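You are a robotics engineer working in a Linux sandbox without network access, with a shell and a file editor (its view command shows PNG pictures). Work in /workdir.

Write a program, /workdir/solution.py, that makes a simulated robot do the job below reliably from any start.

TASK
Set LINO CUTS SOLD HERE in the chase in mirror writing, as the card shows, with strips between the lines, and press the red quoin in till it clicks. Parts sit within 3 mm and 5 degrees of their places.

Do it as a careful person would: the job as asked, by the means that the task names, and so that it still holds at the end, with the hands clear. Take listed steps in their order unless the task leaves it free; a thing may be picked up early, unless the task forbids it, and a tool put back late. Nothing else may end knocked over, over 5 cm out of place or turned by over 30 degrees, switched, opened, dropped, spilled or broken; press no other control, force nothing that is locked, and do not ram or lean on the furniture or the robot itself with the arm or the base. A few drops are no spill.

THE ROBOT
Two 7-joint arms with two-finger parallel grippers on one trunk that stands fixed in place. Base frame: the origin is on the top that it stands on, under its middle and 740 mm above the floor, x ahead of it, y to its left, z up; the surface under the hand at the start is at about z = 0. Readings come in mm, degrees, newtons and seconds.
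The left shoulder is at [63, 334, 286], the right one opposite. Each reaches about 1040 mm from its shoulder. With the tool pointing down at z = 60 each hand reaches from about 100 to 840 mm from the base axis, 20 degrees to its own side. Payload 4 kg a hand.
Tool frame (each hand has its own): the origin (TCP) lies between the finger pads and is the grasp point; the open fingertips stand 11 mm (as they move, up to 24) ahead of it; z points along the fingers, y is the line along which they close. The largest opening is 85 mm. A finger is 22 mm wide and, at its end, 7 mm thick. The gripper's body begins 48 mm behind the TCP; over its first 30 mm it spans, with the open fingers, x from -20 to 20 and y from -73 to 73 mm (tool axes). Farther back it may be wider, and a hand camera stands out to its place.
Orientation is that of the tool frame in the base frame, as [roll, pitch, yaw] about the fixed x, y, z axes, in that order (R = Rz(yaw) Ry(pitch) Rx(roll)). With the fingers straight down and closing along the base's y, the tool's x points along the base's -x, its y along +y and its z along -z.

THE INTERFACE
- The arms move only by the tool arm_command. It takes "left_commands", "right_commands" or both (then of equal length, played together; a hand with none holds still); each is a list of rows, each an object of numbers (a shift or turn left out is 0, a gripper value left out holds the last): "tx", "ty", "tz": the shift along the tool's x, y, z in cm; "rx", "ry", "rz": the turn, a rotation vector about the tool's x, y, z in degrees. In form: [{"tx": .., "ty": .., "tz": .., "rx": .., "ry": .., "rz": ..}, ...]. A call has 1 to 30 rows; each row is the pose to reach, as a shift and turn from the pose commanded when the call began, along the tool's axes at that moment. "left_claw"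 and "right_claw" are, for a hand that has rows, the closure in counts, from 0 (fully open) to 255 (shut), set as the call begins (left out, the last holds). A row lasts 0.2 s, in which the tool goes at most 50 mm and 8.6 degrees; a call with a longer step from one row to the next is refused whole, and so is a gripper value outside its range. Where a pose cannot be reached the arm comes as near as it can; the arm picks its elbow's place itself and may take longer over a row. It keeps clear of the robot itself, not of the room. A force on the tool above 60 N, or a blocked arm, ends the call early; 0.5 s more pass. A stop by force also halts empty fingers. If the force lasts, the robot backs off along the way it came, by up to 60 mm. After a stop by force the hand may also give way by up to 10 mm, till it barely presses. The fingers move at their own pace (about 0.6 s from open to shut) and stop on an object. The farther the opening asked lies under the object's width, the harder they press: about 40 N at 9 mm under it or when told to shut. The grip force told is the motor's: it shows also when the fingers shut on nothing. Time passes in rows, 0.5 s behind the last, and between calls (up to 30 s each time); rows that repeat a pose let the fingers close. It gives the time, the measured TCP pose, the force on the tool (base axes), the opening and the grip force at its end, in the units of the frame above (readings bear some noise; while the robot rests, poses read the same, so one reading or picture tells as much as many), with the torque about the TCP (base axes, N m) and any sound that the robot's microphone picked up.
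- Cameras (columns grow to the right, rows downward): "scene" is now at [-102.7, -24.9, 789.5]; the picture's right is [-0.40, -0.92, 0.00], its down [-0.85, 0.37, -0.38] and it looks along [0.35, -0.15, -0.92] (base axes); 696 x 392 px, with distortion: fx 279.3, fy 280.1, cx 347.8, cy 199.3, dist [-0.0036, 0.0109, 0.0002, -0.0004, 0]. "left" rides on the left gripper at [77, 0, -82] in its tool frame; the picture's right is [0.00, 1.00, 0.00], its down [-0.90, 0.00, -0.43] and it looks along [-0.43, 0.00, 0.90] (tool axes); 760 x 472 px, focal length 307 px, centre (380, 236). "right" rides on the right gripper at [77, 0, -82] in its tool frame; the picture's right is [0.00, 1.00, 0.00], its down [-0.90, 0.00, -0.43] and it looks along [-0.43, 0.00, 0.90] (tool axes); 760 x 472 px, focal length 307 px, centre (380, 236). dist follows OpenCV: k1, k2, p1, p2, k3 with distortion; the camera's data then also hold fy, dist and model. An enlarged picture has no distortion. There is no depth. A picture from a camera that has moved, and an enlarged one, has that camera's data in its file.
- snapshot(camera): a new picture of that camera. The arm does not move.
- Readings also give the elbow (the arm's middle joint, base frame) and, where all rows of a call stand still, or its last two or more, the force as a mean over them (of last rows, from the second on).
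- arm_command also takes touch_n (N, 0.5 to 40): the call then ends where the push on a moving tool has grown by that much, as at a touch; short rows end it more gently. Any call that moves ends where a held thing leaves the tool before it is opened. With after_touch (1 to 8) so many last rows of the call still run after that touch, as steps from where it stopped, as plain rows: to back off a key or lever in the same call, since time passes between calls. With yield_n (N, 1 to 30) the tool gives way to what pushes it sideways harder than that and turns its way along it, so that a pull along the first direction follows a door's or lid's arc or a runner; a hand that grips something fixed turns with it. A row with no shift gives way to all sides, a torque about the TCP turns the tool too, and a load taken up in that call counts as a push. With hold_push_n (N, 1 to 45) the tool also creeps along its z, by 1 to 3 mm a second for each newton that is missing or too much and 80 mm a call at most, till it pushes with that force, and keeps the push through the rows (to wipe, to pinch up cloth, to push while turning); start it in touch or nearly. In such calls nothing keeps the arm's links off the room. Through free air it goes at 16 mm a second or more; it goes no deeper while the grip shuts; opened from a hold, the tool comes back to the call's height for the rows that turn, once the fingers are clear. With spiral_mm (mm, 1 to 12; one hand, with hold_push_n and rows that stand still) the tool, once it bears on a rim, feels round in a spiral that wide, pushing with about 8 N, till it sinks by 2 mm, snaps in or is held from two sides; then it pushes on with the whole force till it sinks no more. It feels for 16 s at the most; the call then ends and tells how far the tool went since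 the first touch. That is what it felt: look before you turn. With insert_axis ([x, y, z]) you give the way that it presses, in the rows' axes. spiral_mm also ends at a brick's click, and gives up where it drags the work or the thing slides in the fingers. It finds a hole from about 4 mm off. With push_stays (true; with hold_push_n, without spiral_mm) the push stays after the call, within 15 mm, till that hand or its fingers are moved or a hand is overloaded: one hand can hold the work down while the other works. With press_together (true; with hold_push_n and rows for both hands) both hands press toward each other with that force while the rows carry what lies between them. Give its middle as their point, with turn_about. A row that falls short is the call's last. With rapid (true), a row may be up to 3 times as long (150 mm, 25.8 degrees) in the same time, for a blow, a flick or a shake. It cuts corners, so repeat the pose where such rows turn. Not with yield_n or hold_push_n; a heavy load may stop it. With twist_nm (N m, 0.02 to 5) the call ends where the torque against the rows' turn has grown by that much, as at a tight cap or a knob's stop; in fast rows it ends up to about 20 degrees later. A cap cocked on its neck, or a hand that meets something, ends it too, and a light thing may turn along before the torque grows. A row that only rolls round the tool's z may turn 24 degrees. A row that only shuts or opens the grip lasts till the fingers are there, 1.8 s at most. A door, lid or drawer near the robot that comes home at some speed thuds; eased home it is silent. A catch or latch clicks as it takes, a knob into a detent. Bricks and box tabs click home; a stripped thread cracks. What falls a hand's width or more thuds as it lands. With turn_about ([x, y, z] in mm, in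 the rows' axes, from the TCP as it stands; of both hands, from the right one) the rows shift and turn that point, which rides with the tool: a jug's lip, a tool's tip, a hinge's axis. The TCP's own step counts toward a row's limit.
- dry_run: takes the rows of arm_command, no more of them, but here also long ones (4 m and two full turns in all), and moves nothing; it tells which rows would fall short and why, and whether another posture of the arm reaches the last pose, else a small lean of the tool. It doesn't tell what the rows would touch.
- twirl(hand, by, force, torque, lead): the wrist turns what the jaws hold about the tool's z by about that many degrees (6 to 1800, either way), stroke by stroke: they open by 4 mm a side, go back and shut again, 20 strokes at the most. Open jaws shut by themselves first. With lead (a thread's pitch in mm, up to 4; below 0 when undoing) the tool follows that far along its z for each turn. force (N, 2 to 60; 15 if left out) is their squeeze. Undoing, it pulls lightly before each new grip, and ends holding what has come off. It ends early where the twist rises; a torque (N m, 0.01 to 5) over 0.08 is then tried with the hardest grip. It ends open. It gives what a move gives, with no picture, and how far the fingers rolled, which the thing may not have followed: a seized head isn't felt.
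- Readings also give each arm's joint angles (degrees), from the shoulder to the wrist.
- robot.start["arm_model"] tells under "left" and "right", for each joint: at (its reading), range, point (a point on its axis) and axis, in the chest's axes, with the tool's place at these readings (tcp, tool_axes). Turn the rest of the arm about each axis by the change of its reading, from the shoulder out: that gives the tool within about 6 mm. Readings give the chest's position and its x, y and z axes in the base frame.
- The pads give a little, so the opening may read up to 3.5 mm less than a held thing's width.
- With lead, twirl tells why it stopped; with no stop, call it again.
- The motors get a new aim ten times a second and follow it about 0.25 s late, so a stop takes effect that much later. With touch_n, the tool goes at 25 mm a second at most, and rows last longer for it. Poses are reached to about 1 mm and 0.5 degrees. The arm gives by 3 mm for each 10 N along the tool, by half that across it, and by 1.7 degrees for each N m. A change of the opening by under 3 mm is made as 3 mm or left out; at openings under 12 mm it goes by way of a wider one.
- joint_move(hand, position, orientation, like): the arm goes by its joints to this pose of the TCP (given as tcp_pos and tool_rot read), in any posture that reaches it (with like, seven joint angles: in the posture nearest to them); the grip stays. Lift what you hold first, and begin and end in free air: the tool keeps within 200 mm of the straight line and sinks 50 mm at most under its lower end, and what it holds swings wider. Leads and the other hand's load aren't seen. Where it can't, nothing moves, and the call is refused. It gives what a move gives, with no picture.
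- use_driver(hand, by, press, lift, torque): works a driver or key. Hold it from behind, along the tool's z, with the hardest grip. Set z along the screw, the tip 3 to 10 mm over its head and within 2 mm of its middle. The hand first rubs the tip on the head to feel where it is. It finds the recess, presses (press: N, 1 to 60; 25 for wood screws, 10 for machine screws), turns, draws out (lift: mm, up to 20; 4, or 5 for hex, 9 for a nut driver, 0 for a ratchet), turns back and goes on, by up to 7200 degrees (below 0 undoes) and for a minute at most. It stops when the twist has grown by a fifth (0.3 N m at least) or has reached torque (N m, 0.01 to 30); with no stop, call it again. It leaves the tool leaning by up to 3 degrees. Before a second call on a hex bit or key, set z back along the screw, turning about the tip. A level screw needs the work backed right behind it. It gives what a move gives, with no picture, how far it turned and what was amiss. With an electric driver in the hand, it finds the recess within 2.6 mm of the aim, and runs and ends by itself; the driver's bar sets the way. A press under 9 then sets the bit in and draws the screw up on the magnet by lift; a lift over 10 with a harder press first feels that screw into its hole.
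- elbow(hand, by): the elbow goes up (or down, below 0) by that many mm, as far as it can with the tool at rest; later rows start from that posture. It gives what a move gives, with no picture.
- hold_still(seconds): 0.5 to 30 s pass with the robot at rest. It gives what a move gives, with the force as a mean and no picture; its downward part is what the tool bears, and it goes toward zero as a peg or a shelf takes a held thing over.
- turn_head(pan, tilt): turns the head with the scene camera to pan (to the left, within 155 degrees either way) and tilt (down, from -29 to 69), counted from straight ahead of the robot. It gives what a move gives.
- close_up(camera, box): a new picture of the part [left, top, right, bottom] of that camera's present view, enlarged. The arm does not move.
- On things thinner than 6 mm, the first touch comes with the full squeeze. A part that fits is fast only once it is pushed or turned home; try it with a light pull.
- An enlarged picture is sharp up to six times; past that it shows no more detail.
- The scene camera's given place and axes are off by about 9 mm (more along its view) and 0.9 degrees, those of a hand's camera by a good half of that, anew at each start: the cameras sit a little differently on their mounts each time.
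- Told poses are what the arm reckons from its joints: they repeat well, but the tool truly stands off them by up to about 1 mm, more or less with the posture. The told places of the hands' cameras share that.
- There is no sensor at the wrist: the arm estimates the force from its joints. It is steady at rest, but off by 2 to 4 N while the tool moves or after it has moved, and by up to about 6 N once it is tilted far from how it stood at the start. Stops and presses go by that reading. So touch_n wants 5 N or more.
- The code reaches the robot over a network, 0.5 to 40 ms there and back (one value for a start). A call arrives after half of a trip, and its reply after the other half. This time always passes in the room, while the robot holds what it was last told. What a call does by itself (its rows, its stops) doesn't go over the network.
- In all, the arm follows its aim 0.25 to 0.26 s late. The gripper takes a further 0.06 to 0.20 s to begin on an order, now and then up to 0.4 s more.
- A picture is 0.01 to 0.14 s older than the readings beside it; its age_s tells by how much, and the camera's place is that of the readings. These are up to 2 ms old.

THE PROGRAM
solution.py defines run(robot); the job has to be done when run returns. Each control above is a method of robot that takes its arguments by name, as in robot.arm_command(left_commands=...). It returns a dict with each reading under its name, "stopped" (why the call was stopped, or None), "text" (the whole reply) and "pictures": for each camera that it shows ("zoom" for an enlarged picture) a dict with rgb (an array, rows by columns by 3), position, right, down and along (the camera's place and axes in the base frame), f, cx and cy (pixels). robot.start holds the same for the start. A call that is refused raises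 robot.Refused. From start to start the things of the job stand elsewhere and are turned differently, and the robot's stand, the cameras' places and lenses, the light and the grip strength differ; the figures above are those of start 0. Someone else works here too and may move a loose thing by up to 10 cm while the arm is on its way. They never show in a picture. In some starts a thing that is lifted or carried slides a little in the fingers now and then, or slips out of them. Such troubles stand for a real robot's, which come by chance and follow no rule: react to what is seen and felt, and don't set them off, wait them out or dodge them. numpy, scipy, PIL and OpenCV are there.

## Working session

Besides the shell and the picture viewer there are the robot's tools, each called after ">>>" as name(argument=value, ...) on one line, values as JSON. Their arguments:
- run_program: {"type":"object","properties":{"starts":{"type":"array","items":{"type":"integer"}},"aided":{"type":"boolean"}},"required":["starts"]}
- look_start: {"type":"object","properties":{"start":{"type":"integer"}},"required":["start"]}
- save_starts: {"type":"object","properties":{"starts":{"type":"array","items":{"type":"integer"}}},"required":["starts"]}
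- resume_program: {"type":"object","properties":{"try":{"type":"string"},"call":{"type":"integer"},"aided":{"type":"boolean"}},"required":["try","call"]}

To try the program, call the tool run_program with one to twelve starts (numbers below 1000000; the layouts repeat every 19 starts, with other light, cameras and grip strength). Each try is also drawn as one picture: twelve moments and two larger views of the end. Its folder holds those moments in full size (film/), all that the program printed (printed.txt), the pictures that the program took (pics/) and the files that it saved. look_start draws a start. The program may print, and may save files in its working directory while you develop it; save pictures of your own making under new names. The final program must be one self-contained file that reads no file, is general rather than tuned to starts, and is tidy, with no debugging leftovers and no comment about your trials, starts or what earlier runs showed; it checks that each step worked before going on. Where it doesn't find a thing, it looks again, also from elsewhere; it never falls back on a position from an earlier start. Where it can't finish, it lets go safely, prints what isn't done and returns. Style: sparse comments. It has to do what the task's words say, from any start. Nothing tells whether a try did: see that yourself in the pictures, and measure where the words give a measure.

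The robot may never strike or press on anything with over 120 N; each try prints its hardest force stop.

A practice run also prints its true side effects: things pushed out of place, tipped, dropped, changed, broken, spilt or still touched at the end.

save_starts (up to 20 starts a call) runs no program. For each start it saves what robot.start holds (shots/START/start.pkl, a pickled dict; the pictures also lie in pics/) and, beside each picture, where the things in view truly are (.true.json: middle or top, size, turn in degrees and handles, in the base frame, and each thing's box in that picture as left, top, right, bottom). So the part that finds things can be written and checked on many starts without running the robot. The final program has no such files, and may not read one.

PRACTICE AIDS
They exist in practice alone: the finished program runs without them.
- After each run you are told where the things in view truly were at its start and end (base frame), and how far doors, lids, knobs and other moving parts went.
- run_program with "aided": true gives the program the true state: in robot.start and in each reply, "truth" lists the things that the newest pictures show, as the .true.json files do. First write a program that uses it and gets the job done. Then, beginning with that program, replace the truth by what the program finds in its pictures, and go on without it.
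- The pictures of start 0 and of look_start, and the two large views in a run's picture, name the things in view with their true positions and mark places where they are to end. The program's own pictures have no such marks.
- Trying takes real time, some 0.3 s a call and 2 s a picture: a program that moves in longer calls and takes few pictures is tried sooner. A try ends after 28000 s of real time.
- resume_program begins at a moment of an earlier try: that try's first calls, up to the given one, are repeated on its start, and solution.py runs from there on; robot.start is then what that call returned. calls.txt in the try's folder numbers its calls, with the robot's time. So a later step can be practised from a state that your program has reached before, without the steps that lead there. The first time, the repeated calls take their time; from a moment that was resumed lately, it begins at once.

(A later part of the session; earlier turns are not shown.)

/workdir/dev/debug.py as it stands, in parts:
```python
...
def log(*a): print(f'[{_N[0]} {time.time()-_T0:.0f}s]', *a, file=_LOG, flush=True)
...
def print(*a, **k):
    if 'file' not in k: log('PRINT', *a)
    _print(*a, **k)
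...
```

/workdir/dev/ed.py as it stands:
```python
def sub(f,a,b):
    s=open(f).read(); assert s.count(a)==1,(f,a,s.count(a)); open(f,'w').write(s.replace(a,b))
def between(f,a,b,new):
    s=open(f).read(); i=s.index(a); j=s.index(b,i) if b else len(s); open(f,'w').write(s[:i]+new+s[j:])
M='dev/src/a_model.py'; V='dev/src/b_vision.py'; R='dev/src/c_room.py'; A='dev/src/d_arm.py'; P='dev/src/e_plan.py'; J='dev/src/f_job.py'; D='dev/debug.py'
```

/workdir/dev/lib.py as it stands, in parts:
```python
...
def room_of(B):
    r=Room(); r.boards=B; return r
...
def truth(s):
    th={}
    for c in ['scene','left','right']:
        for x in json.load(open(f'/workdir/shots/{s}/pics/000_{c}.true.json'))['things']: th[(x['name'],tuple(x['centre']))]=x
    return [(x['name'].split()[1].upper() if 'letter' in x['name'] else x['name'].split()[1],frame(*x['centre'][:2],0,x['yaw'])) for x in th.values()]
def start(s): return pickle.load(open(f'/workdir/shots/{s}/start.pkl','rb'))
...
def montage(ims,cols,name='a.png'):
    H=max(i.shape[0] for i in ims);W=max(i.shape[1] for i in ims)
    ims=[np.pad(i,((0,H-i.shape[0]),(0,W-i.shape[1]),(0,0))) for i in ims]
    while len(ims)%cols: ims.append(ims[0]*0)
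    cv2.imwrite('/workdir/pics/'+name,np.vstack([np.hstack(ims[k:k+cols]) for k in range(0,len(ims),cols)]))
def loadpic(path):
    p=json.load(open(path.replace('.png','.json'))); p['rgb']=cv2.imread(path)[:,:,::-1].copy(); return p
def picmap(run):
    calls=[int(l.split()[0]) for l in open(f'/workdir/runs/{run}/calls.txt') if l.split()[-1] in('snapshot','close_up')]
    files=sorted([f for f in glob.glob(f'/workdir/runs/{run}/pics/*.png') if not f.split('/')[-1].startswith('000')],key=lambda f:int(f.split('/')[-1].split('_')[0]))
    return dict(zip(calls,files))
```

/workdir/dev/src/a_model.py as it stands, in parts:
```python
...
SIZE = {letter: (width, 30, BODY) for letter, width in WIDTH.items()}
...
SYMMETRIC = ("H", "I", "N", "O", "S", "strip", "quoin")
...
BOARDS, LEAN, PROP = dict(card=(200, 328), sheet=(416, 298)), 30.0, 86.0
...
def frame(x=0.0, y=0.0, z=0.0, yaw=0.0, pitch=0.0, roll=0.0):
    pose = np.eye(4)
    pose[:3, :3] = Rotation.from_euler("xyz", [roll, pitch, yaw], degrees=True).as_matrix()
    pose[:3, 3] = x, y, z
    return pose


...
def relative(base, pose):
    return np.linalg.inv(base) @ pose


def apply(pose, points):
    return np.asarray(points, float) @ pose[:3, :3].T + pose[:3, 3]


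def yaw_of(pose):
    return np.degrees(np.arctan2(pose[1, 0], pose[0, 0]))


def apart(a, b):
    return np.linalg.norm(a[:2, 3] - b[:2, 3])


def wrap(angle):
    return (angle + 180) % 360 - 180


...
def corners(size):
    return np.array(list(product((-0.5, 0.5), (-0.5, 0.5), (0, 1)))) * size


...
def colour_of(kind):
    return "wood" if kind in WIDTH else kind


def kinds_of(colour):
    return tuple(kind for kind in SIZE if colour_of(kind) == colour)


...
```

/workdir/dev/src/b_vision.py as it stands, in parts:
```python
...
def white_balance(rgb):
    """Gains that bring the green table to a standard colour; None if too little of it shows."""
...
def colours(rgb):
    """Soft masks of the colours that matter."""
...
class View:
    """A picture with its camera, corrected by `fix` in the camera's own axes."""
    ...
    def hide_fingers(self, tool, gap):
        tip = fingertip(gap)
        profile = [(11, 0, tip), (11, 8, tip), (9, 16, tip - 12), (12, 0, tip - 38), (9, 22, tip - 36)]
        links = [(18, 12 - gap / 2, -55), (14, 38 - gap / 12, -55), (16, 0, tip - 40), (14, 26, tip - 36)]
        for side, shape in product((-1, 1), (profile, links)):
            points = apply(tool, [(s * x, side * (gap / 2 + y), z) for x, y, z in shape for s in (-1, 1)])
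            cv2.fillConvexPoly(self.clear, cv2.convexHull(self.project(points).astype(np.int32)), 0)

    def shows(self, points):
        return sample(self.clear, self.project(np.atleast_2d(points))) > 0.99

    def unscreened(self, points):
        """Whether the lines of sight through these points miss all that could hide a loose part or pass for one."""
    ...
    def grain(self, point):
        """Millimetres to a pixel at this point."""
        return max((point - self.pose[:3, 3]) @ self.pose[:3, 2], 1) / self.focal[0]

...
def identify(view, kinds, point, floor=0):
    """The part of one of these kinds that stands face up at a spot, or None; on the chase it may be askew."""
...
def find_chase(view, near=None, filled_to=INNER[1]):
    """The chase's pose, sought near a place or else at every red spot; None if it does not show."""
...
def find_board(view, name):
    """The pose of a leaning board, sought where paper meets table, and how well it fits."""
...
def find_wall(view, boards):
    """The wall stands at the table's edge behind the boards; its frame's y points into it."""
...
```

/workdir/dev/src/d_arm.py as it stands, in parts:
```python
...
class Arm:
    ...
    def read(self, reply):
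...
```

View /workdir/pics/a.png

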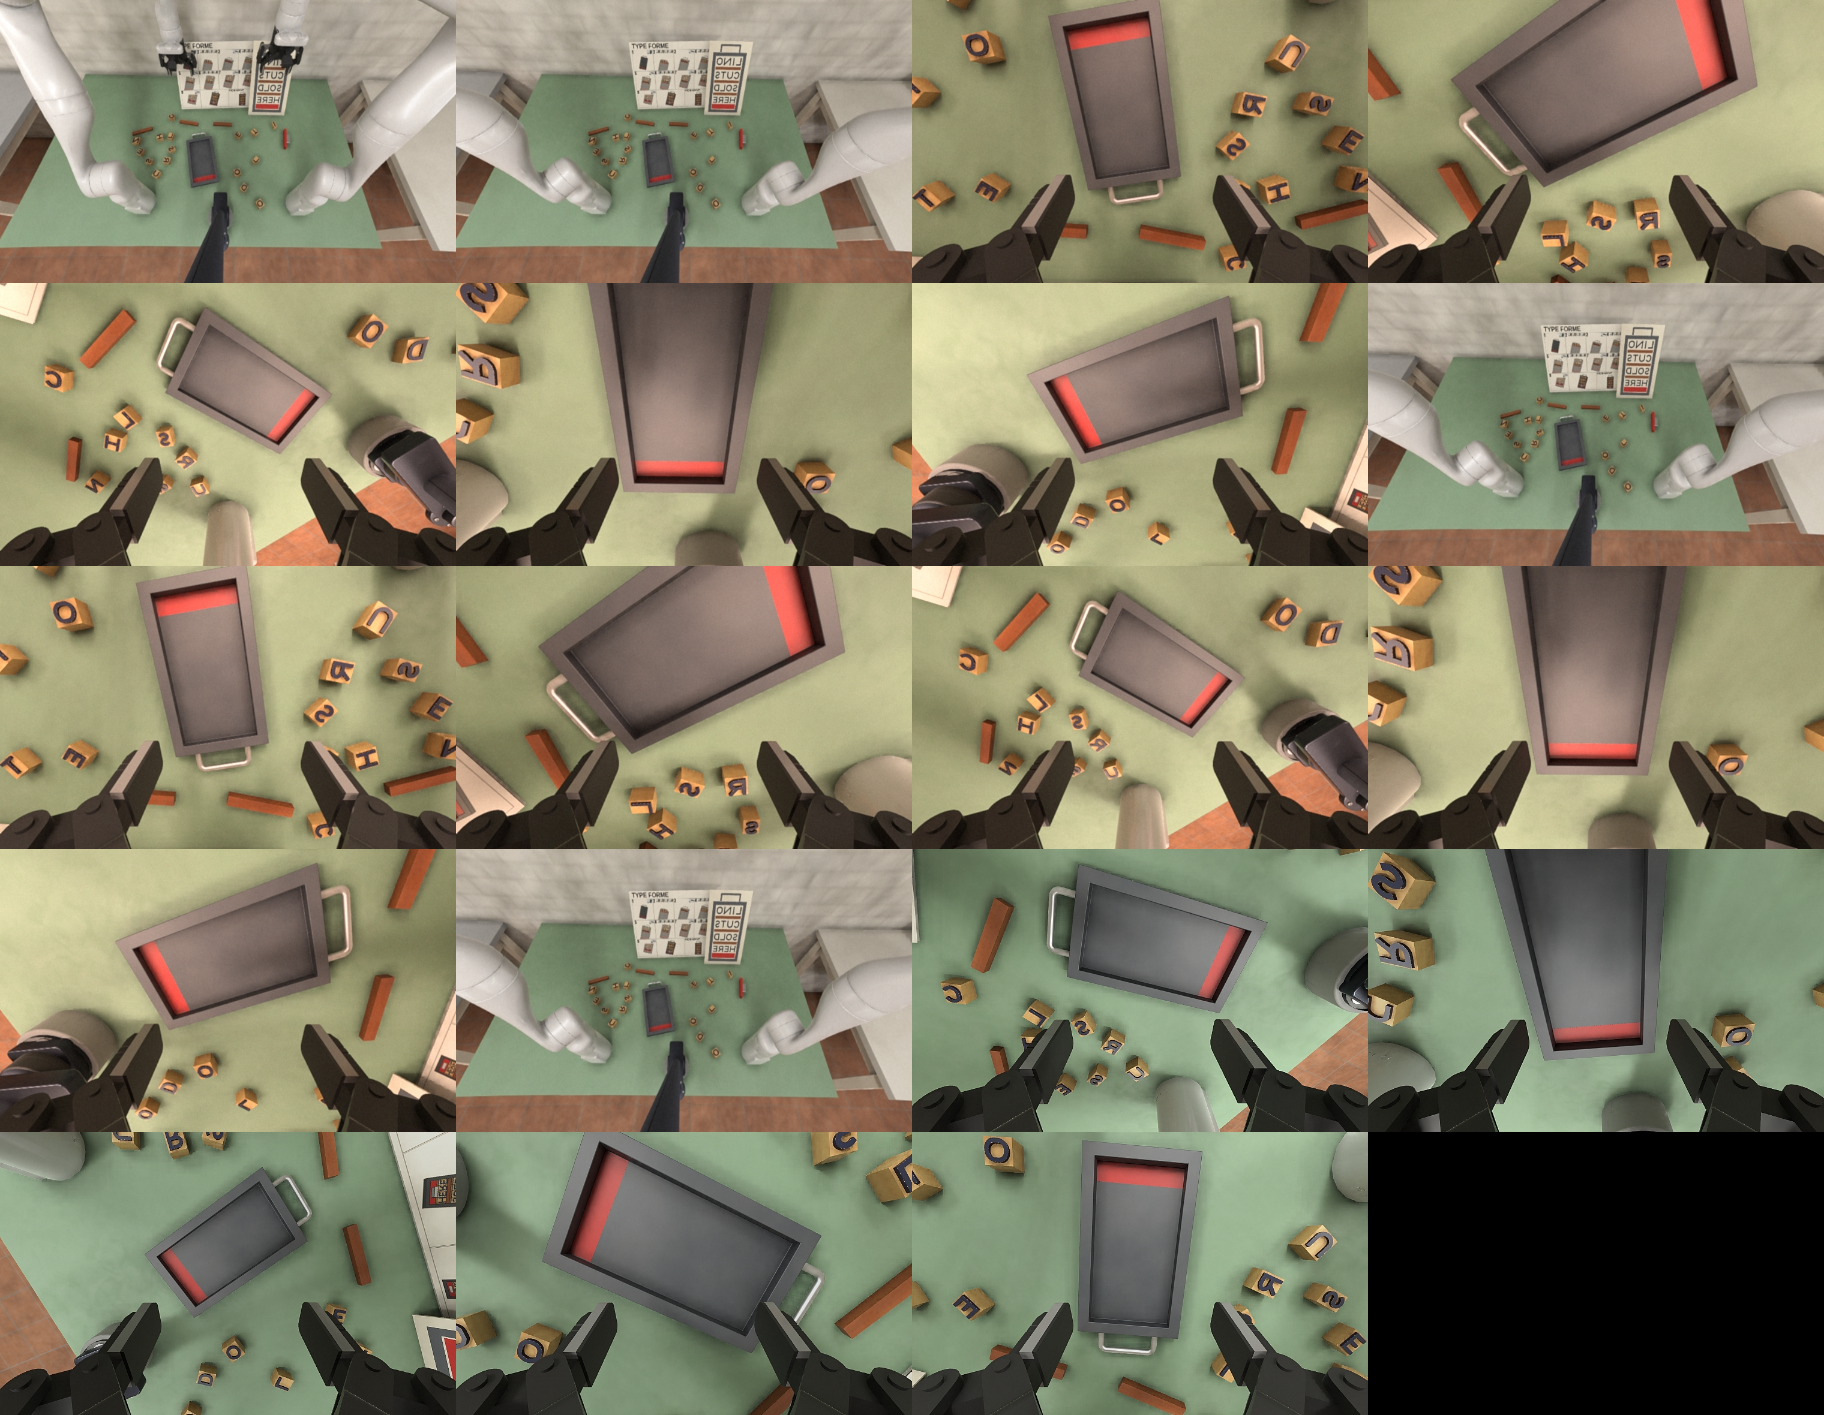

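```bash
cd /workdir; ls shots | sort -n | tr '\n' ' '; cat dev/col.py | head -30; python3 - <<'E'
exec(open('/workdir/dev/lib.py').read())
M=picmap('020_start7')
for k in (10,14,16,18,20,22,45):
    rgb=loadpic(M[k])['rgb']; px=rgb[40:120,100:200].reshape(-1,3); print(k,white_balance(rgb),np.median(px,0))
E
```

```text
0 1 2 3 4 5 6 7 8 9 10 11 12 13 14 15 16 17 18 import pickle,json,cv2,numpy as np
np.set_printoptions(suppress=True,precision=2,linewidth=200)
S={}
for s in range(19):
    d=pickle.load(open(f'shots/{s}/start.pkl','rb'))
    for c,p in d['pictures'].items():
        im=cv2.GaussianBlur(p['rgb'].astype('f4'),(0,0),.7); R,G,B=im.transpose(2,0,1)
        g=(G>1.06*R)&(G>1.06*B)&(G>35); med=np.median(im[g],0)
        S.setdefault('tableraw',[]).append([np.log(med[0]/med[1]),np.log(med[2]/med[1]),med[1]])
        n=im*np.array([125,160,125])/med; F=np.dstack([np.log((n[...,0]+4)/(n[...,1]+4)),np.log((n[...,2]+4)/(n[...,1]+4)),n[...,1]])
        S.setdefault('table',[]).extend(F[g][::500])
        for t in json.load(open(f'shots/{s}/pics/000_{c}.true.json'))['things']:
            if 'box' not in t: continue
            l,tp,r,b=t['box']; f=F[tp:b,l:r].reshape(-1,3)
            if len(f)<300 or c=='scene': continue
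            nm=t['name']
            if 'letter' in nm:
                if (f[:,0]>.1).mean()<.15: continue
                S.setdefault('wood',[]).append(np.median(f[f[:,0]>.1],0)); k=f[:,1]>np.percentile(f[:,1],94); S.setdefault('glyph',[]).append(np.median(f[k],0))
            if 'strip' in nm and (f[:,0]>.3).mean()>.1: S.setdefault('strip',[]).append(np.median(f[f[:,0]>.3],0))
            if 'chase' in nm:
                k=(abs(f[:,0])<.13)&(f[:,1]>-.13); S.setdefault('chase',[]).append(np.median(f[k],0))
                if (f[:,0]>.7).sum()>100: S.setdefault('red',[]).append(np.median(f[f[:,0]>.7],0))
        if c!='scene':
            k=(F[...,2]>200)&(abs(F[...,0])<.15)
            if k.sum()>5000:S.setdefault('paper',[]).append(np.median(F[k],0))
for k,v in S.items(): print(k,len(v),*np.percentile(np.array(v),[1,10,50,90,99],axis=0).T)
print([pickle.load(open(f'shots/{s}/start.pkl','rb'))['pictures']['scene']['dist'][:2] for s in range(8)],[pickle.load(open(f'shots/{s}/start.pkl','rb'))['pictures'][c]['f'] for s in range(6) for c in('scene','left','right')])
10 [1.14 1.18 1.2 ] [171. 163. 149.]
14 None [135. 131.  93.]
16 None [166. 166. 123.]
18 None [168. 156. 114.]
20 None [184. 182. 137.]
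22 None [220. 216. 167.]
45 [1.05 1.07 1.08] [101. 118.  90.]
```

>>> save_starts(starts=[5000,5001,5002,5003,5004,5005,5006,5007,5008,5009,5010,5011,5012,5013,5014,5015,5016,5017,5018,5019])

```text
shots/5000: start.pkl, pics/000_scene.true.json, pics/000_right.true.json, pics/000_left.true.json
shots/5001: start.pkl, pics/000_scene.true.json, pics/000_right.true.json, pics/000_left.true.json
shots/5002: start.pkl, pics/000_scene.true.json, pics/000_right.true.json, pics/000_left.true.json
shots/5003: start.pkl, pics/000_scene.true.json, pics/000_right.true.json, pics/000_left.true.json
shots/5004: start.pkl, pics/000_scene.true.json, pics/000_right.true.json, pics/000_left.true.json
shots/5005: start.pkl, pics/000_scene.true.json, pics/000_right.true.json, pics/000_left.true.json
shots/5006: start.pkl, pics/000_scene.true.json, pics/000_right.true.json, pics/000_left.true.json
shots/5007: start.pkl, pics/000_scene.true.json, pics/000_right.true.json, pics/000_left.true.json
shots/5008: start.pkl, pics/000_scene.true.json, pics/000_right.true.json, pics/000_left.true.json
shots/5009: start.pkl, pics/000_scene.true.json, pics/000_right.true.json, pics/000_left.true.json
shots/5010: start.pkl, pics/000_scene.true.json, pics/000_right.true.json, pics/000_left.true.json
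shots/5011: start.pkl, pics/000_scene.true.json, pics/000_right.true.json, pics/000_left.true.json
shots/5012: start.pkl, pics/000_scene.true.json, pics/000_right.true.json, pics/000_left.true.json
shots/5013: start.pkl, pics/000_scene.true.json, pics/000_right.true.json, pics/000_left.true.json
shots/5014: start.pkl, pics/000_scene.true.json, pics/000_right.true.json, pics/000_left.true.json
shots/5015: start.pkl, pics/000_scene.true.json, pics/000_right.true.json, pics/000_left.true.json
shots/5016: start.pkl, pics/000_scene.true.json, pics/000_right.true.json, pics/000_left.true.json
shots/5017: start.pkl, pics/000_scene.true.json, pics/000_right.true.json, pics/000_left.true.json
shots/5018: start.pkl, pics/000_scene.true.json, pics/000_right.true.json, pics/000_left.true.json
shots/5019: start.pkl, pics/000_scene.true.json, pics/000_right.true.json, pics/000_left.true.json
```

>>> save_starts(starts=[5020,5021,5022,5023,5024,5025,5026,5027,5028,5029,5030,5031,5032,5033,5034,5035,5036,5037,5038,5039])

```text
shots/5020: start.pkl, pics/000_scene.true.json, pics/000_right.true.json, pics/000_left.true.json
shots/5021: start.pkl, pics/000_scene.true.json, pics/000_right.true.json, pics/000_left.true.json
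shots/5022: start.pkl, pics/000_scene.true.json, pics/000_right.true.json, pics/000_left.true.json
shots/5023: start.pkl, pics/000_scene.true.json, pics/000_right.true.json, pics/000_left.true.json
shots/5024: start.pkl, pics/000_scene.true.json, pics/000_right.true.json, pics/000_left.true.json
shots/5025: start.pkl, pics/000_scene.true.json, pics/000_right.true.json, pics/000_left.true.json
shots/5026: start.pkl, pics/000_scene.true.json, pics/000_right.true.json, pics/000_left.true.json
shots/5027: start.pkl, pics/000_scene.true.json, pics/000_right.true.json, pics/000_left.true.json
shots/5028: start.pkl, pics/000_scene.true.json, pics/000_right.true.json, pics/000_left.true.json
shots/5029: start.pkl, pics/000_scene.true.json, pics/000_right.true.json, pics/000_left.true.json
shots/5030: start.pkl, pics/000_scene.true.json, pics/000_right.true.json, pics/000_left.true.json
shots/5031: start.pkl, pics/000_scene.true.json, pics/000_right.true.json, pics/000_left.true.json
shots/5032: start.pkl, pics/000_scene.true.json, pics/000_right.true.json, pics/000_left.true.json
shots/5033: start.pkl, pics/000_scene.true.json, pics/000_right.true.json, pics/000_left.true.json
shots/5034: start.pkl, pics/000_scene.true.json, pics/000_right.true.json, pics/000_left.true.json
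shots/5035: start.pkl, pics/000_scene.true.json, pics/000_right.true.json, pics/000_left.true.json
shots/5036: start.pkl, pics/000_scene.true.json, pics/000_right.true.json, pics/000_left.true.json
shots/5037: start.pkl, pics/000_scene.true.json, pics/000_right.true.json, pics/000_left.true.json
shots/5038: start.pkl, pics/000_scene.true.json, pics/000_right.true.json, pics/000_left.true.json
shots/5039: start.pkl, pics/000_scene.true.json, pics/000_right.true.json, pics/000_left.true.json
```

>>> save_starts(starts=[5040,5041,5042,5043,5044,5045,5046,5047,5048,5049,5050,5051,5052,5053,5054,5055,5056,5057,5058,5059])

```text
shots/5040: start.pkl, pics/000_scene.true.json, pics/000_right.true.json, pics/000_left.true.json
shots/5041: start.pkl, pics/000_scene.true.json, pics/000_right.true.json, pics/000_left.true.json
shots/5042: start.pkl, pics/000_scene.true.json, pics/000_right.true.json, pics/000_left.true.json
shots/5043: start.pkl, pics/000_scene.true.json, pics/000_right.true.json, pics/000_left.true.json
shots/5044: start.pkl, pics/000_scene.true.json, pics/000_right.true.json, pics/000_left.true.json
shots/5045: start.pkl, pics/000_scene.true.json, pics/000_right.true.json, pics/000_left.true.json
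shots/5046: start.pkl, pics/000_scene.true.json, pics/000_right.true.json, pics/000_left.true.json
shots/5047: start.pkl, pics/000_scene.true.json, pics/000_right.true.json, pics/000_left.true.json
shots/5048: start.pkl, pics/000_scene.true.json, pics/000_right.true.json, pics/000_left.true.json
shots/5049: start.pkl, pics/000_scene.true.json, pics/000_right.true.json, pics/000_left.true.json
shots/5050: start.pkl, pics/000_scene.true.json, pics/000_right.true.json, pics/000_left.true.json
shots/5051: start.pkl, pics/000_scene.true.json, pics/000_right.true.json, pics/000_left.true.json
shots/5052: start.pkl, pics/000_scene.true.json, pics/000_right.true.json, pics/000_left.true.json
shots/5053: start.pkl, pics/000_scene.true.json, pics/000_right.true.json, pics/000_left.true.json
shots/5054: start.pkl, pics/000_scene.true.json, pics/000_right.true.json, pics/000_left.true.json
shots/5055: start.pkl, pics/000_scene.true.json, pics/000_right.true.json, pics/000_left.true.json
shots/5056: start.pkl, pics/000_scene.true.json, pics/000_right.true.json, pics/000_left.true.json
shots/5057: start.pkl, pics/000_scene.true.json, pics/000_right.true.json, pics/000_left.true.json
shots/5058: start.pkl, pics/000_scene.true.json, pics/000_right.true.json, pics/000_left.true.json
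shots/5059: start.pkl, pics/000_scene.true.json, pics/000_right.true.json, pics/000_left.true.json
```

>>> save_starts(starts=[5060,5061,5062,5063,5064,5065,5066,5067,5068,5069,5070,5071,5072,5073,5074,5075,5076,5077,5078,5079])

```text
shots/5060: start.pkl, pics/000_scene.true.json, pics/000_right.true.json, pics/000_left.true.json
shots/5061: start.pkl, pics/000_scene.true.json, pics/000_right.true.json, pics/000_left.true.json
shots/5062: start.pkl, pics/000_scene.true.json, pics/000_right.true.json, pics/000_left.true.json
shots/5063: start.pkl, pics/000_scene.true.json, pics/000_right.true.json, pics/000_left.true.json
shots/5064: start.pkl, pics/000_scene.true.json, pics/000_right.true.json, pics/000_left.true.json
shots/5065: start.pkl, pics/000_scene.true.json, pics/000_right.true.json, pics/000_left.true.json
shots/5066: start.pkl, pics/000_scene.true.json, pics/000_right.true.json, pics/000_left.true.json
shots/5067: start.pkl, pics/000_scene.true.json, pics/000_right.true.json, pics/000_left.true.json
shots/5068: start.pkl, pics/000_scene.true.json, pics/000_right.true.json, pics/000_left.true.json
shots/5069: start.pkl, pics/000_scene.true.json, pics/000_right.true.json, pics/000_left.true.json
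shots/5070: start.pkl, pics/000_scene.true.json, pics/000_right.true.json, pics/000_left.true.json
shots/5071: start.pkl, pics/000_scene.true.json, pics/000_right.true.json, pics/000_left.true.json
shots/5072: start.pkl, pics/000_scene.true.json, pics/000_right.true.json, pics/000_left.true.json
shots/5073: start.pkl, pics/000_scene.true.json, pics/000_right.true.json, pics/000_left.true.json
shots/5074: start.pkl, pics/000_scene.true.json, pics/000_right.true.json, pics/000_left.true.json
shots/5075: start.pkl, pics/000_scene.true.json, pics/000_right.true.json, pics/000_left.true.json
shots/5076: start.pkl, pics/000_scene.true.json, pics/000_right.true.json, pics/000_left.true.json
shots/5077: start.pkl, pics/000_scene.true.json, pics/000_right.true.json, pics/000_left.true.json
shots/5078: start.pkl, pics/000_scene.true.json, pics/000_right.true.json, pics/000_left.true.json
shots/5079: start.pkl, pics/000_scene.true.json, pics/000_right.true.json, pics/000_left.true.json
```

>>> save_starts(starts=[5080,5081,5082,5083,5084,5085,5086,5087,5088,5089,5090,5091,5092,5093,5094,5095,5096,5097,5098,5099])

```text
shots/5080: start.pkl, pics/000_scene.true.json, pics/000_right.true.json, pics/000_left.true.json
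shots/5081: start.pkl, pics/000_scene.true.json, pics/000_right.true.json, pics/000_left.true.json
shots/5082: start.pkl, pics/000_scene.true.json, pics/000_right.true.json, pics/000_left.true.json
shots/5083: start.pkl, pics/000_scene.true.json, pics/000_right.true.json, pics/000_left.true.json
shots/5084: start.pkl, pics/000_scene.true.json, pics/000_right.true.json, pics/000_left.true.json
shots/5085: start.pkl, pics/000_scene.true.json, pics/000_right.true.json, pics/000_left.true.json
shots/5086: start.pkl, pics/000_scene.true.json, pics/000_right.true.json, pics/000_left.true.json
shots/5087: start.pkl, pics/000_scene.true.json, pics/000_right.true.json, pics/000_left.true.json
shots/5088: start.pkl, pics/000_scene.true.json, pics/000_right.true.json, pics/000_left.true.json
shots/5089: start.pkl, pics/000_scene.true.json, pics/000_right.true.json, pics/000_left.true.json
shots/5090: start.pkl, pics/000_scene.true.json, pics/000_right.true.json, pics/000_left.true.json
shots/5091: start.pkl, pics/000_scene.true.json, pics/000_right.true.json, pics/000_left.true.json
shots/5092: start.pkl, pics/000_scene.true.json, pics/000_right.true.json, pics/000_left.true.json
shots/5093: start.pkl, pics/000_scene.true.json, pics/000_right.true.json, pics/000_left.true.json
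shots/5094: start.pkl, pics/000_scene.true.json, pics/000_right.true.json, pics/000_left.true.json
shots/5095: start.pkl, pics/000_scene.true.json, pics/000_right.true.json, pics/000_left.true.json
shots/5096: start.pkl, pics/000_scene.true.json, pics/000_right.true.json, pics/000_left.true.json
shots/5097: start.pkl, pics/000_scene.true.json, pics/000_right.true.json, pics/000_left.true.json
shots/5098: start.pkl, pics/000_scene.true.json, pics/000_right.true.json, pics/000_left.true.json
shots/5099: start.pkl, pics/000_scene.true.json, pics/000_right.true.json, pics/000_left.true.json
```

```bash
cd /workdir; cat > dev/t43.py <<'E'
exec(open('/workdir/dev/lib.py').read())
def wb2(rgb):
    pixels = cv2.blur(rgb, (3, 3))[::3, ::3].reshape(-1, 3).astype(np.float32)
    red, green, blue = np.log(pixels.T + 4)
    greenness, warmth = green - (red + blue) / 2, red - blue
    ok=(abs(warmth)<0.5)&(green>3.6)
    top=np.percentile(greenness[ok],92)
    table=ok&(greenness>top-0.08)
    return np.median(pixels[table],0),table.mean(),top
rows=[]; ims=[]
for s in list(range(19))+list(range(5000,5100)):
    d=start(s)
    for c,p in d['pictures'].items():
        m,sh,top=wb2(p['rgb']); g=white_balance(p['rgb']); l=np.log(m+4)
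        old=None if g is None else np.array([135,160,128])/g
        dev=9 if g is None else np.abs(np.log(old/old[1])-np.log(m/m[1])).max()
        rows.append((s,c,l[1]-(l[0]+l[2])/2,l[0]-l[2],m[1],sh,dev))
A=np.array([r[2:] for r in rows]); print(np.percentile(A,[0,1,5,50,95,99,100],axis=0))
for c in('scene','left','right'): print(c,np.percentile(np.array([r[2:] for r in rows if r[1]==c]),[0,5,50,95,100],axis=0))
bad=[r for r in rows if r[-1]>0.03]; print(len(bad),len(rows))
for r in bad: print(r[0],r[1],np.round(r[2:],2))
sel=sorted(rows,key=lambda r:r[3]); sel=sel[:3]+sel[-5:]+sorted(rows,key=lambda r:r[2])[:4]+sorted(rows,key=lambda r:r[4])[:2]+sorted(rows,key=lambda r:r[4])[-2:]
for r in sel:
    im=cv2.resize(start(r[0])['pictures'][r[1]]['rgb'][:,:,::-1],(380,236)); cv2.putText(im,f'{r[0]} {r[1]} {r[2]:.2f} {r[3]:.2f} {r[4]:.0f}',(4,14),0,0.5,(0,255,255),1); ims.append(im)
montage(ims,4)
E
python3 dev/t43.py
```

```text
[[  0.12  -0.2   88.     0.19   0.  ]
 [  0.15  -0.08 104.     0.21   0.  ]
 [  0.16  -0.03 120.     0.23   0.  ]
 [  0.18   0.09 149.     0.4    0.  ]
 [  0.21   0.2  181.     0.53   0.01]
 [  0.22   0.24 191.88   0.6    0.01]
 [  0.23   0.3  226.     0.62   9.  ]]
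scene [[  0.12  -0.19  88.     0.19   0.  ]
 [  0.16  -0.03 125.9    0.21   0.  ]
 [  0.19   0.09 147.     0.28   0.01]
 [  0.21   0.2  171.     0.39   0.01]
 [  0.22   0.24 181.     0.42   0.02]]
left [[  0.15  -0.2  104.     0.26   0.  ]
 [  0.16  -0.03 116.8    0.31   0.  ]
 [  0.18   0.1  140.     0.41   0.  ]
 [  0.21   0.21 172.1    0.55   0.01]
 [  0.23   0.3  182.     0.6    9.  ]]
right [[  0.14  -0.1  104.     0.35   0.  ]
 [  0.16  -0.04 130.     0.37   0.  ]
 [  0.18   0.1  157.     0.44   0.  ]
 [  0.21   0.18 190.1    0.52   0.01]
 [  0.22   0.23 226.     0.62   0.01]]
1 357
7 left [  0.16   0.3  140.     0.48   9.  ]
```

View /workdir/pics/a.png

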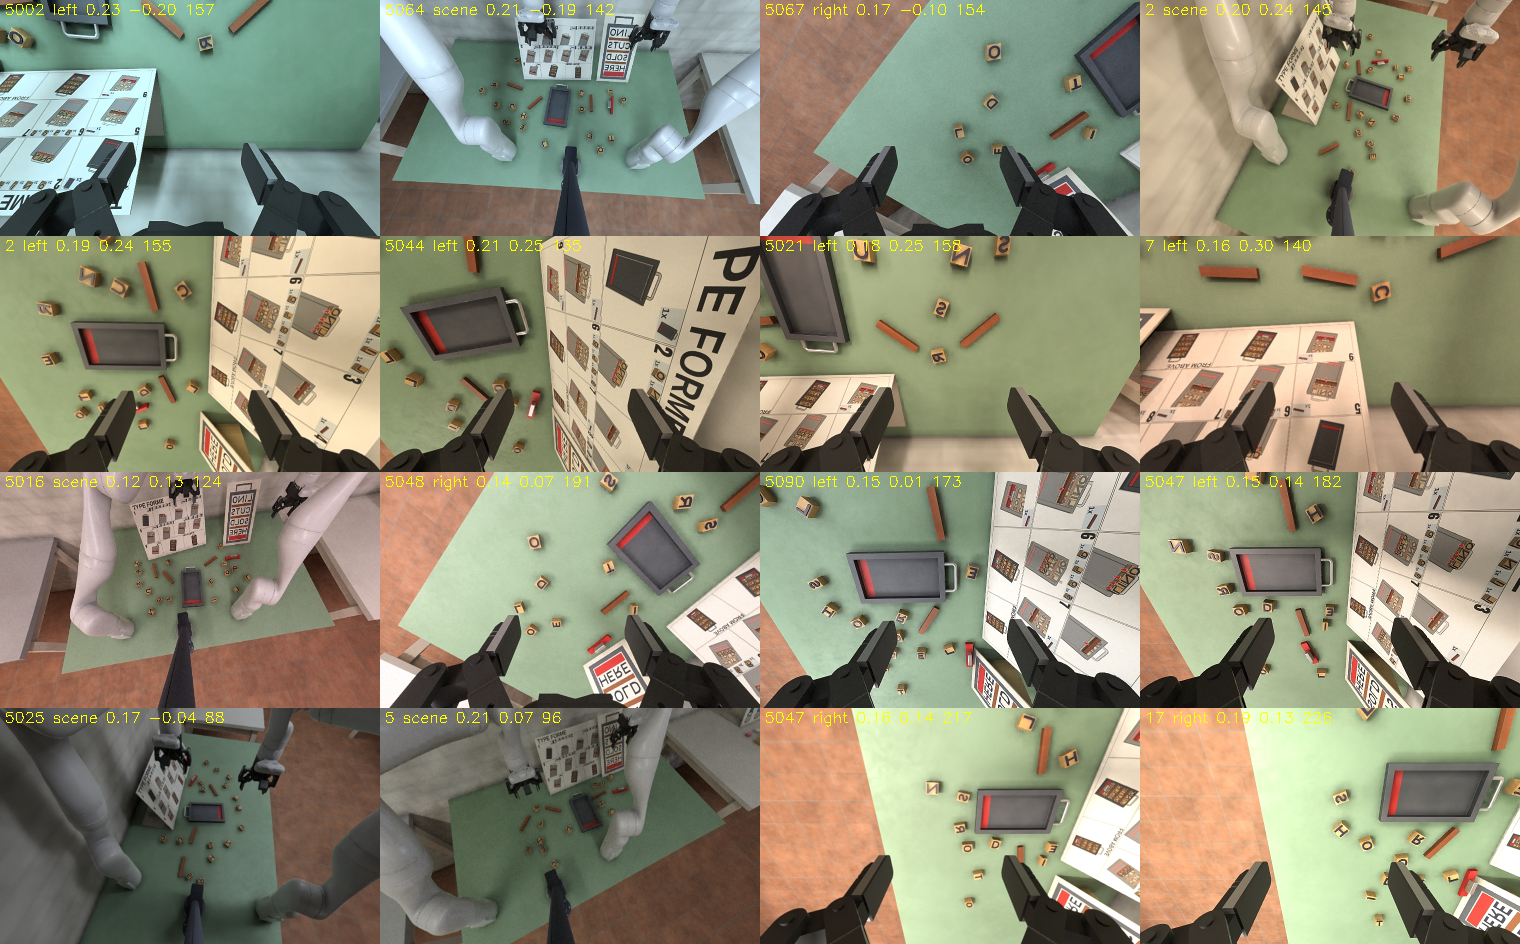

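```bash
cd /workdir; cat > /tmp/e3.py <<'E'
exec(open('dev/ed.py').read())
between(V,'    red, green, blue = pixels.T\n','def colours(','''    red, green, blue = np.log(pixels.T + 4)
    greenness = (green - (red + blue) / 2) * (abs(red - blue) < 0.5) * (green > 3.6)
    most = np.percentile(greenness, 92)
    if most < 0.1:
        return None
    return (np.array([135, 160, 128]) / np.median(pixels[greenness > most - 0.07], axis=0)).astype(np.float32)


''')
E
python3 /tmp/e3.py; cat > dev/t44.py <<'E'
exec(open('/workdir/dev/lib.py').read())
cv2.setNumThreads(1)
for s in map(int,sys.argv[1:]):
    d=start(s); B0,W0,O0,_=pickle.load(open(f'/workdir/dev/world{s%19}.pkl','rb')); T=truth(s)
    ch=[x for k,x in T if k=='chase'][0]@frame(y=-16.3)
    p=d['pictures']['scene']; B={}; v=View(p,np.zeros(6),white_balance(p['rgb']),room_of(B)); out=[f'{s} L{s%19}']
    c=find_chase(v); out.append('NOCHASE' if c is None else f'ch {apart(c,ch):.0f}/{wrap(yaw_of(c)-yaw_of(ch)):.0f}')
    for n in BOARDS:
        b,sc=find_board(v,n)
        if sc>.45: B[n]=b
        out.append(f'{n} {sc:.2f}'+(f' {apart(b,B0[n]):.0f}/{wrap(yaw_of(b)-yaw_of(B0[n])):.0f}' if n in B0 and n in B else ' -' if n not in B0 and n not in B else ' DIFF'))
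    if B: w=find_wall(v,B); out.append(f'wall {relative(W0,w)[1,3]:.0f}/{wrap(yaw_of(w)-yaw_of(W0)):.0f}')
    for h in('left','right'):
        p=d['pictures'][h]; g=white_balance(p['rgb'])
        if g is None: out.append('NOWB'); continue
        v=View(p,np.zeros(6),g,room_of(B)); v.hide_fingers(frame(*d[h+'_tcp_pos'],*d[h+'_tool_rot'][::-1]),85); ok=no=0; bad=[]
        for k,x in T:
            if k in SIZE and v.grain(x[:3,3])<1.5 and v.shows(apply(x,corners(np.add(SIZE[k],(24,24,0))))).all() and v.unscreened(apply(x,corners(SIZE[k]))).all():
                q=identify(v,kinds_of(colour_of(k)),x[:3,3])
                if q is None: no+=1
                elif q.kind!=k or apart(q.pose,x)>18 or abs(wrap((yaw_of(q.pose)-yaw_of(x))*(2 if k in SYMMETRIC else 1)))>16: bad.append(f'{k}>{q.kind}')
                else: ok+=1
        out.append(f'{h[0]} {ok}+{no}'+(f' BAD{bad}' if bad else ''))
    print(' | '.join(out),flush=True)
E
export OMP_NUM_THREADS=1 OPENBLAS_NUM_THREADS=1; (python3 dev/t44.py $(seq 5000 5049) > /tmp/a.txt 2>&1 &  python3 dev/t44.py $(seq 5050 5099) > /tmp/b.txt 2>&1; wait); cat /tmp/a.txt /tmp/b.txt | sort -k2,2V
```

```text
5016 L0 | ch 10/1 | card 0.89 31/0 | sheet 0.87 39/0 | wall -51/0 | l 0+0 | r 0+0
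5035 L0 | ch 4/-0 | card 0.88 22/0 | sheet 0.86 24/-0 | wall -30/0 | l 0+0 | r 0+1
5054 L0 | ch 12/0 | card 0.95 41/2 | sheet 0.95 46/0 | wall -60/0 | l 0+0 | r 4+0
5073 L0 | ch 14/-0 | card 0.89 19/-1 | sheet 0.89 21/-0 | wall -23/-1 | l 5+0 | r 1+0
5092 L0 | ch 20/-0 | card 0.91 22/0 | sheet 0.81 17/-1 | wall -11/-0 | l 5+0 | r 1+0
5017 L1 | ch 1/-1 | card 0.92 23/-2 | sheet 0.89 16/-2 | wall -12/-2 | l 8+0 | r 3+0
5036 L1 | ch 9/0 | card 0.94 21/-0 | sheet 0.89 20/-1 | wall -12/-0 | l 6+2 | r 4+0
5055 L1 | ch 19/0 | card 0.90 29/1 | sheet 0.91 30/-1 | wall -40/0 | l 4+0 | r 4+0
5074 L1 | ch 14/1 | card 0.92 9/1 | sheet 0.91 5/0 | wall 9/0 | l 6+1 | r 4+0
5093 L1 | ch 11/0 | card 0.94 4/0 | sheet 0.88 7/-1 | wall 8/-0 | l 6+0 | r 4+0
5018 L2 | ch 21/-0 | card -0.01 - | sheet 0.76 19/-0 | wall -225/0 | l 4+0 | r 4+2
5037 L2 | ch 10/-0 | card 0.00 - | sheet 0.81 15/-1 | wall -240/0 | l 7+0 | r 4+0
5056 L2 | ch 21/0 | card 0.51 DIFF | sheet 0.80 19/-0 | wall -233/0 | l 4+0 | r 3+1
5075 L2 | ch 26/-1 | card 0.14 - | sheet 0.86 25/-2 | wall -234/0 | l 4+0 | r 4+0
5094 L2 | ch 14/-1 | card -0.01 - | sheet 0.80 12/-0 | wall -215/0 | l 6+0 | r 5+0
5000 L3 | ch 16/1 | card 0.48 30/0 | sheet 0.87 26/-1 | wall -16/0 | l 2+0 | r 4+0
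5019 L3 | ch 3/1 | card 0.78 25/-1 | sheet 0.82 24/-2 | wall -11/-1 | l 4+0 | r 5+1
5038 L3 | ch 21/0 | card 0.73 37/-1 | sheet 0.80 24/-1 | wall -15/-0 | l 2+0 | r 2+1
5057 L3 | ch 6/0 | card 0.69 17/-1 | sheet 0.87 22/-1 | wall -15/-1 | l 3+0 | r 1+0
5076 L3 | ch 12/1 | card 0.81 22/0 | sheet 0.92 23/-1 | wall -16/0 | l 6+2 | r 2+0
5095 L3 | ch 34/-0 | card 0.43 DIFF | sheet 0.82 36/-1 | wall -29/-1 | l 4+0 | r 2+0
5001 L4 | ch 6/-1 | card 0.78 8/1 | sheet 0.84 6/2 | wall -25/-0 | l 4+1 | r 4+0
5020 L4 | ch 3/-0 | card 0.81 15/2 | sheet 0.83 21/2 | wall -40/0 | l 8+0 | r 9+0
5039 L4 | ch 17/-1 | card 0.86 11/1 | sheet 0.86 5/1 | wall -17/-0 | l 0+0 | r 2+0
5058 L4 | ch 28/-2 | card 0.83 18/-0 | sheet 0.83 17/0 | wall 5/-1 | l 1+0 | r 4+0
5077 L4 | ch 21/-0 | card 0.89 30/4 | sheet 0.93 28/2 | wall -30/0 | l 0+0 | r 4+0
5096 L4 | ch 5/-2 | card 0.98 13/2 | sheet 0.93 15/0 | wall -29/-1 | l 1+0 | r 4+0
5002 L5 | ch 3/0 | card 0.45 DIFF | sheet 0.74 38/-0 | wall -16/-1 | l 0+0 | r 8+0
5021 L5 | ch 12/-0 | card 0.03 DIFF | sheet 0.81 30/-1 | wall 4/-1 | l 3+0 | r 4+1
5040 L5 | ch 14/-0 | card 0.37 DIFF | sheet 0.82 40/-1 | wall -24/-2 | l 0+0 | r 4+0
5059 L5 | ch 22/-0 | card 0.48 4/-2 | sheet 0.72 3/-0 | wall 14/-1 | l 0+0 | r 7+0
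5078 L5 | ch 24/-0 | card 0.42 DIFF | sheet 0.76 18/0 | wall -3/-1 | l 5+0 | r 5+0
5097 L5 | ch 16/0 | card 0.53 16/-1 | sheet 0.70 15/-0 | wall 3/-1 | l 9+0 | r 7+1
5003 L6 | ch 12/0 | card 0.97 22/1 | sheet 0.94 30/1 | wall -52/1 | l 4+0 | r 2+0
5022 L6 | ch 2/-0 | card 0.92 13/-0 | sheet 0.91 16/0 | wall -30/0 | l 1+0 | r 2+0
5041 L6 | ch 27/-1 | card 0.91 35/-0 | sheet 0.92 33/1 | wall -35/0 | l 3+0 | r 2+0
5060 L6 | ch 3/0 | card 0.95 9/0 | sheet 0.93 18/1 | wall -29/0 | l 6+0 | r 1+0
5079 L6 | ch 13/0 | card 0.92 5/1 | sheet 0.87 10/1 | wall -26/0 | l 3+2 | r 2+0
5098 L6 | ch 3/0 | card 0.89 13/0 | sheet 0.88 18/1 | wall -35/-0 | l 5+0 | r 2+0
5004 L7 | ch 9/1 | card 0.90 28/1 | sheet 0.79 18/4 | wall 1/0 | l 8+0 | r 1+0
5023 L7 | ch 4/1 | card 0.81 34/1 | sheet 0.65 28/2 | wall -8/-0 | l 6+0 | r 3+0
5042 L7 | ch 18/-0 | card 0.90 21/-0 | sheet 0.78 16/1 | wall 10/-1 | l 7+0 | r 3+0
5061 L7 | ch 14/1 | card 0.88 15/0 | sheet 0.70 15/2 | wall -22/-1 | l 6+0 | r 3+0
5080 L7 | ch 12/1 | card 0.81 37/1 | sheet 0.65 33/4 | wall -17/0 | l 6+0 | r 2+0
5099 L7 | ch 26/-0 | card 0.79 57/0 | sheet 0.75 45/2 | wall 33/-1 | l 8+0 | r 0+0
5005 L8 | ch 12/-1 | card 0.97 28/1 | sheet 0.92 22/0 | wall -50/-2 | l 2+0 | r 4+0
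5024 L8 | ch 5/0 | card 0.89 28/2 | sheet 0.83 14/2 | wall -26/0 | l 3+0 | r 4+0
5043 L8 | ch 14/-0 | card 0.89 43/2 | sheet 0.93 31/1 | wall -50/0 | l 5+3 | r 2+0
5062 L8 | ch 24/-1 | card 0.97 13/2 | sheet 0.90 10/1 | wall -32/-0 | l 8+0 | r 2+0
5081 L8 | ch 18/0 | card 0.89 43/2 | sheet 0.89 26/2 | wall -7/0 | l 2+0 | r 4+0
5006 L9 | ch 23/0 | card 0.64 DIFF | sheet 0.77 28/0 | wall -398/-0 | l 6+0 | r 2+0
5025 L9 | ch 12/-1 | card 0.12 - | sheet 0.73 21/-0 | wall -379/-1 | l 3+0 | r 3+0
5044 L9 | ch 17/1 | card 0.21 - | sheet 0.44 DIFF | l 1+0 | r 3+0
5063 L9 | ch 3/1 | card 0.32 - | sheet 0.75 13/0 | wall -408/-0 | l 1+0 | r 3+0
5082 L9 | ch 16/1 | card 0.38 - | sheet 0.72 10/0 | wall -402/0 | l 1+0 | r 5+0
5007 L10 | ch 12/0 | card 0.93 11/2 | sheet 0.93 10/2 | wall -41/0 | l 3+1 | r 2+0
5026 L10 | ch 30/0 | card 0.88 42/1 | sheet 0.87 35/1 | wall -15/0 | l 3+1 | r 3+0
5045 L10 | ch 14/0 | card 0.97 17/1 | sheet 0.93 17/0 | wall -45/0 | l 2+1 | r 3+0
5064 L10 | ch 9/-0 | card 0.95 7/1 | sheet 0.96 12/-0 | wall -29/-0 | l 4+0 | r 3+0
5083 L10 | ch 9/-0 | card 0.84 17/0 | sheet 0.87 17/0 | wall -34/-0 | l 4+0 | r 5+0
5008 L11 | ch 6/0 | card 0.86 54/1 | sheet 0.93 34/0 | wall -22/-0 | l 2+1 | r 1+0
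5027 L11 | ch 11/-0 | card 0.92 26/0 | sheet 0.91 15/0 | wall -12/-0 | l 3+0 | r 3+0
5046 L11 | ch 22/1 | card 0.92 51/0 | sheet 0.90 38/1 | wall 12/0 | l 5+0 | r 2+0
5065 L11 | ch 6/-0 | card 0.86 46/0 | sheet 0.92 31/-0 | wall -17/-0 | l 8+0 | r 0+0
5084 L11 | ch 13/-1 | card 0.97 52/-1 | sheet 0.87 39/-1 | wall -8/-1 | l 3+0 | r 3+0
5009 L12 | ch 17/-0 | card 0.04 - | sheet 0.82 9/1 | wall -235/-0 | l 3+0 | r 4+0
5028 L12 | ch 12/-0 | card 0.03 - | sheet 0.82 17/1 | wall -230/0 | l 3+0 | r 6+0
5047 L12 | ch 4/1 | card 0.13 - | sheet 0.85 6/2 | wall -247/5 | l 4+0 | r 3+0
5066 L12 | ch 14/-0 | card 0.04 - | sheet 0.83 17/1 | wall -222/-0 | l 3+0 | r 4+1 BAD['strip>strip']
5085 L12 | ch 21/0 | card 0.05 - | sheet 0.86 19/1 | wall -257/-0 | l 4+1 | r 5+0
5010 L13 | ch 18/0 | card 0.71 35/-1 | sheet 0.80 24/1 | wall -473/-32 | l 3+0 | r 7+0
5029 L13 | ch 6/1 | card 0.86 6/0 | sheet 0.85 9/2 | wall -485/-32 | l 3+0 | r 4+1
5048 L13 | ch 7/1 | card 0.62 17/0 | sheet 0.73 7/1 | wall -483/-32 | l 5+0 | r 4+0
5067 L13 | ch 20/1 | card 0.67 28/0 | sheet 0.86 30/1 | wall -509/-33 | l 3+0 | r 7+0
5086 L13 | ch 23/0 | card 0.76 39/-1 | sheet 0.64 29/1 | wall -501/-33 | l 3+2 | r 6+0
5011 L14 | ch 5/-0 | card 0.88 11/-0 | sheet 0.90 11/0 | wall -100/0 | l 1+0 | r 1+0
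5030 L14 | ch 10/-0 | card 0.91 20/-2 | sheet 0.90 20/-0 | wall -90/0 | l 5+0 | r 1+0
5049 L14 | ch 7/-0 | card 0.88 8/-0 | sheet 0.93 12/-0 | wall -100/0 | l 4+0 | r 0+0
5068 L14 | ch 13/0 | card 0.91 30/-2 | sheet 0.84 38/0 | wall -70/0 | l 1+0 | r 1+0
5087 L14 | ch 14/1 | card 0.89 35/0 | sheet 0.80 33/1 | wall -70/0 | l 2+0 | r 1+0
5012 L15 | ch 11/0 | card 0.74 26/2 | sheet 0.87 21/1 | wall -18/-0 | l 3+0 | r 4+0
5031 L15 | ch 18/0 | card 0.80 25/2 | sheet 0.84 20/1 | wall -2/-0 | l 3+0 | r 1+0
5050 L15 | ch 19/-0 | card 0.84 40/2 | sheet 0.94 38/-1 | wall -40/-1 | l 6+1 | r 4+0
5069 L15 | ch 11/0 | card 0.73 16/2 | sheet 0.89 19/0 | wall -24/-2 | l 3+0 | r 4+0
5088 L15 | ch 14/-0 | card 0.85 31/1 | sheet 0.90 34/1 | wall -30/-1 | l 6+0 | r 3+0
5013 L16 | ch 7/0 | card 0.98 7/-1 | sheet 0.90 3/-1 | wall -30/-0 | l 4+0 | r 2+0
5032 L16 | ch 16/0 | card 0.90 19/-1 | sheet 0.62 19/0 | wall -50/0 | l 5+0 | r 1+0
5051 L16 | ch 32/-1 | card 0.96 34/-1 | sheet 0.88 35/-1 | wall -59/-0 | l 4+0 | r 1+0
5070 L16 | ch 16/0 | card 0.97 19/-1 | sheet 0.90 14/-1 | wall -33/-0 | l 6+0 | r 2+0
5089 L16 | ch 7/0 | card 0.90 16/-1 | sheet 0.90 11/-1 | wall -35/-0 | l 5+0 | r 1+0
5014 L17 | ch 18/1 | card 0.01 - | sheet 0.80 21/2 | wall -377/0 | l 3+0 | r 3+0
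5033 L17 | ch 25/-1 | card -0.01 - | sheet 0.72 25/1 | wall -367/-2 | l 4+0 | r 1+0
5052 L17 | ch 7/0 | card 0.19 - | sheet 0.84 20/0 | wall -379/-0 | l 2+0 | r 4+1
5071 L17 | ch 11/1 | card 0.26 - | sheet 0.85 15/2 | wall -409/-0 | l 1+0 | r 2+1
5090 L17 | ch 18/1 | card 0.14 - | sheet 0.79 35/2 | wall -425/0 | l 4+0 | r 4+0
5015 L18 | ch 18/-0 | card 0.85 25/1 | sheet 0.91 21/-0 | wall -385/-19 | l 4+0 | r 1+0
5034 L18 | ch 10/-1 | card 0.83 8/1 | sheet 0.77 8/0 | wall -398/-19 | l 5+0 | r 5+0
5053 L18 | ch 10/-1 | card 0.77 16/1 | sheet 0.90 13/-1 | wall -403/-19 | l 4+0 | r 2+0
5072 L18 | ch 4/-0 | card 0.44 DIFF | sheet 0.85 6/-0 | wall -395/-19 | l 6+0 | r 6+0
5091 L18 | ch 7/0 | card 0.54 11/0 | sheet 0.88 10/0 | wall -402/-18 | l 4+0 | r 6+0
```

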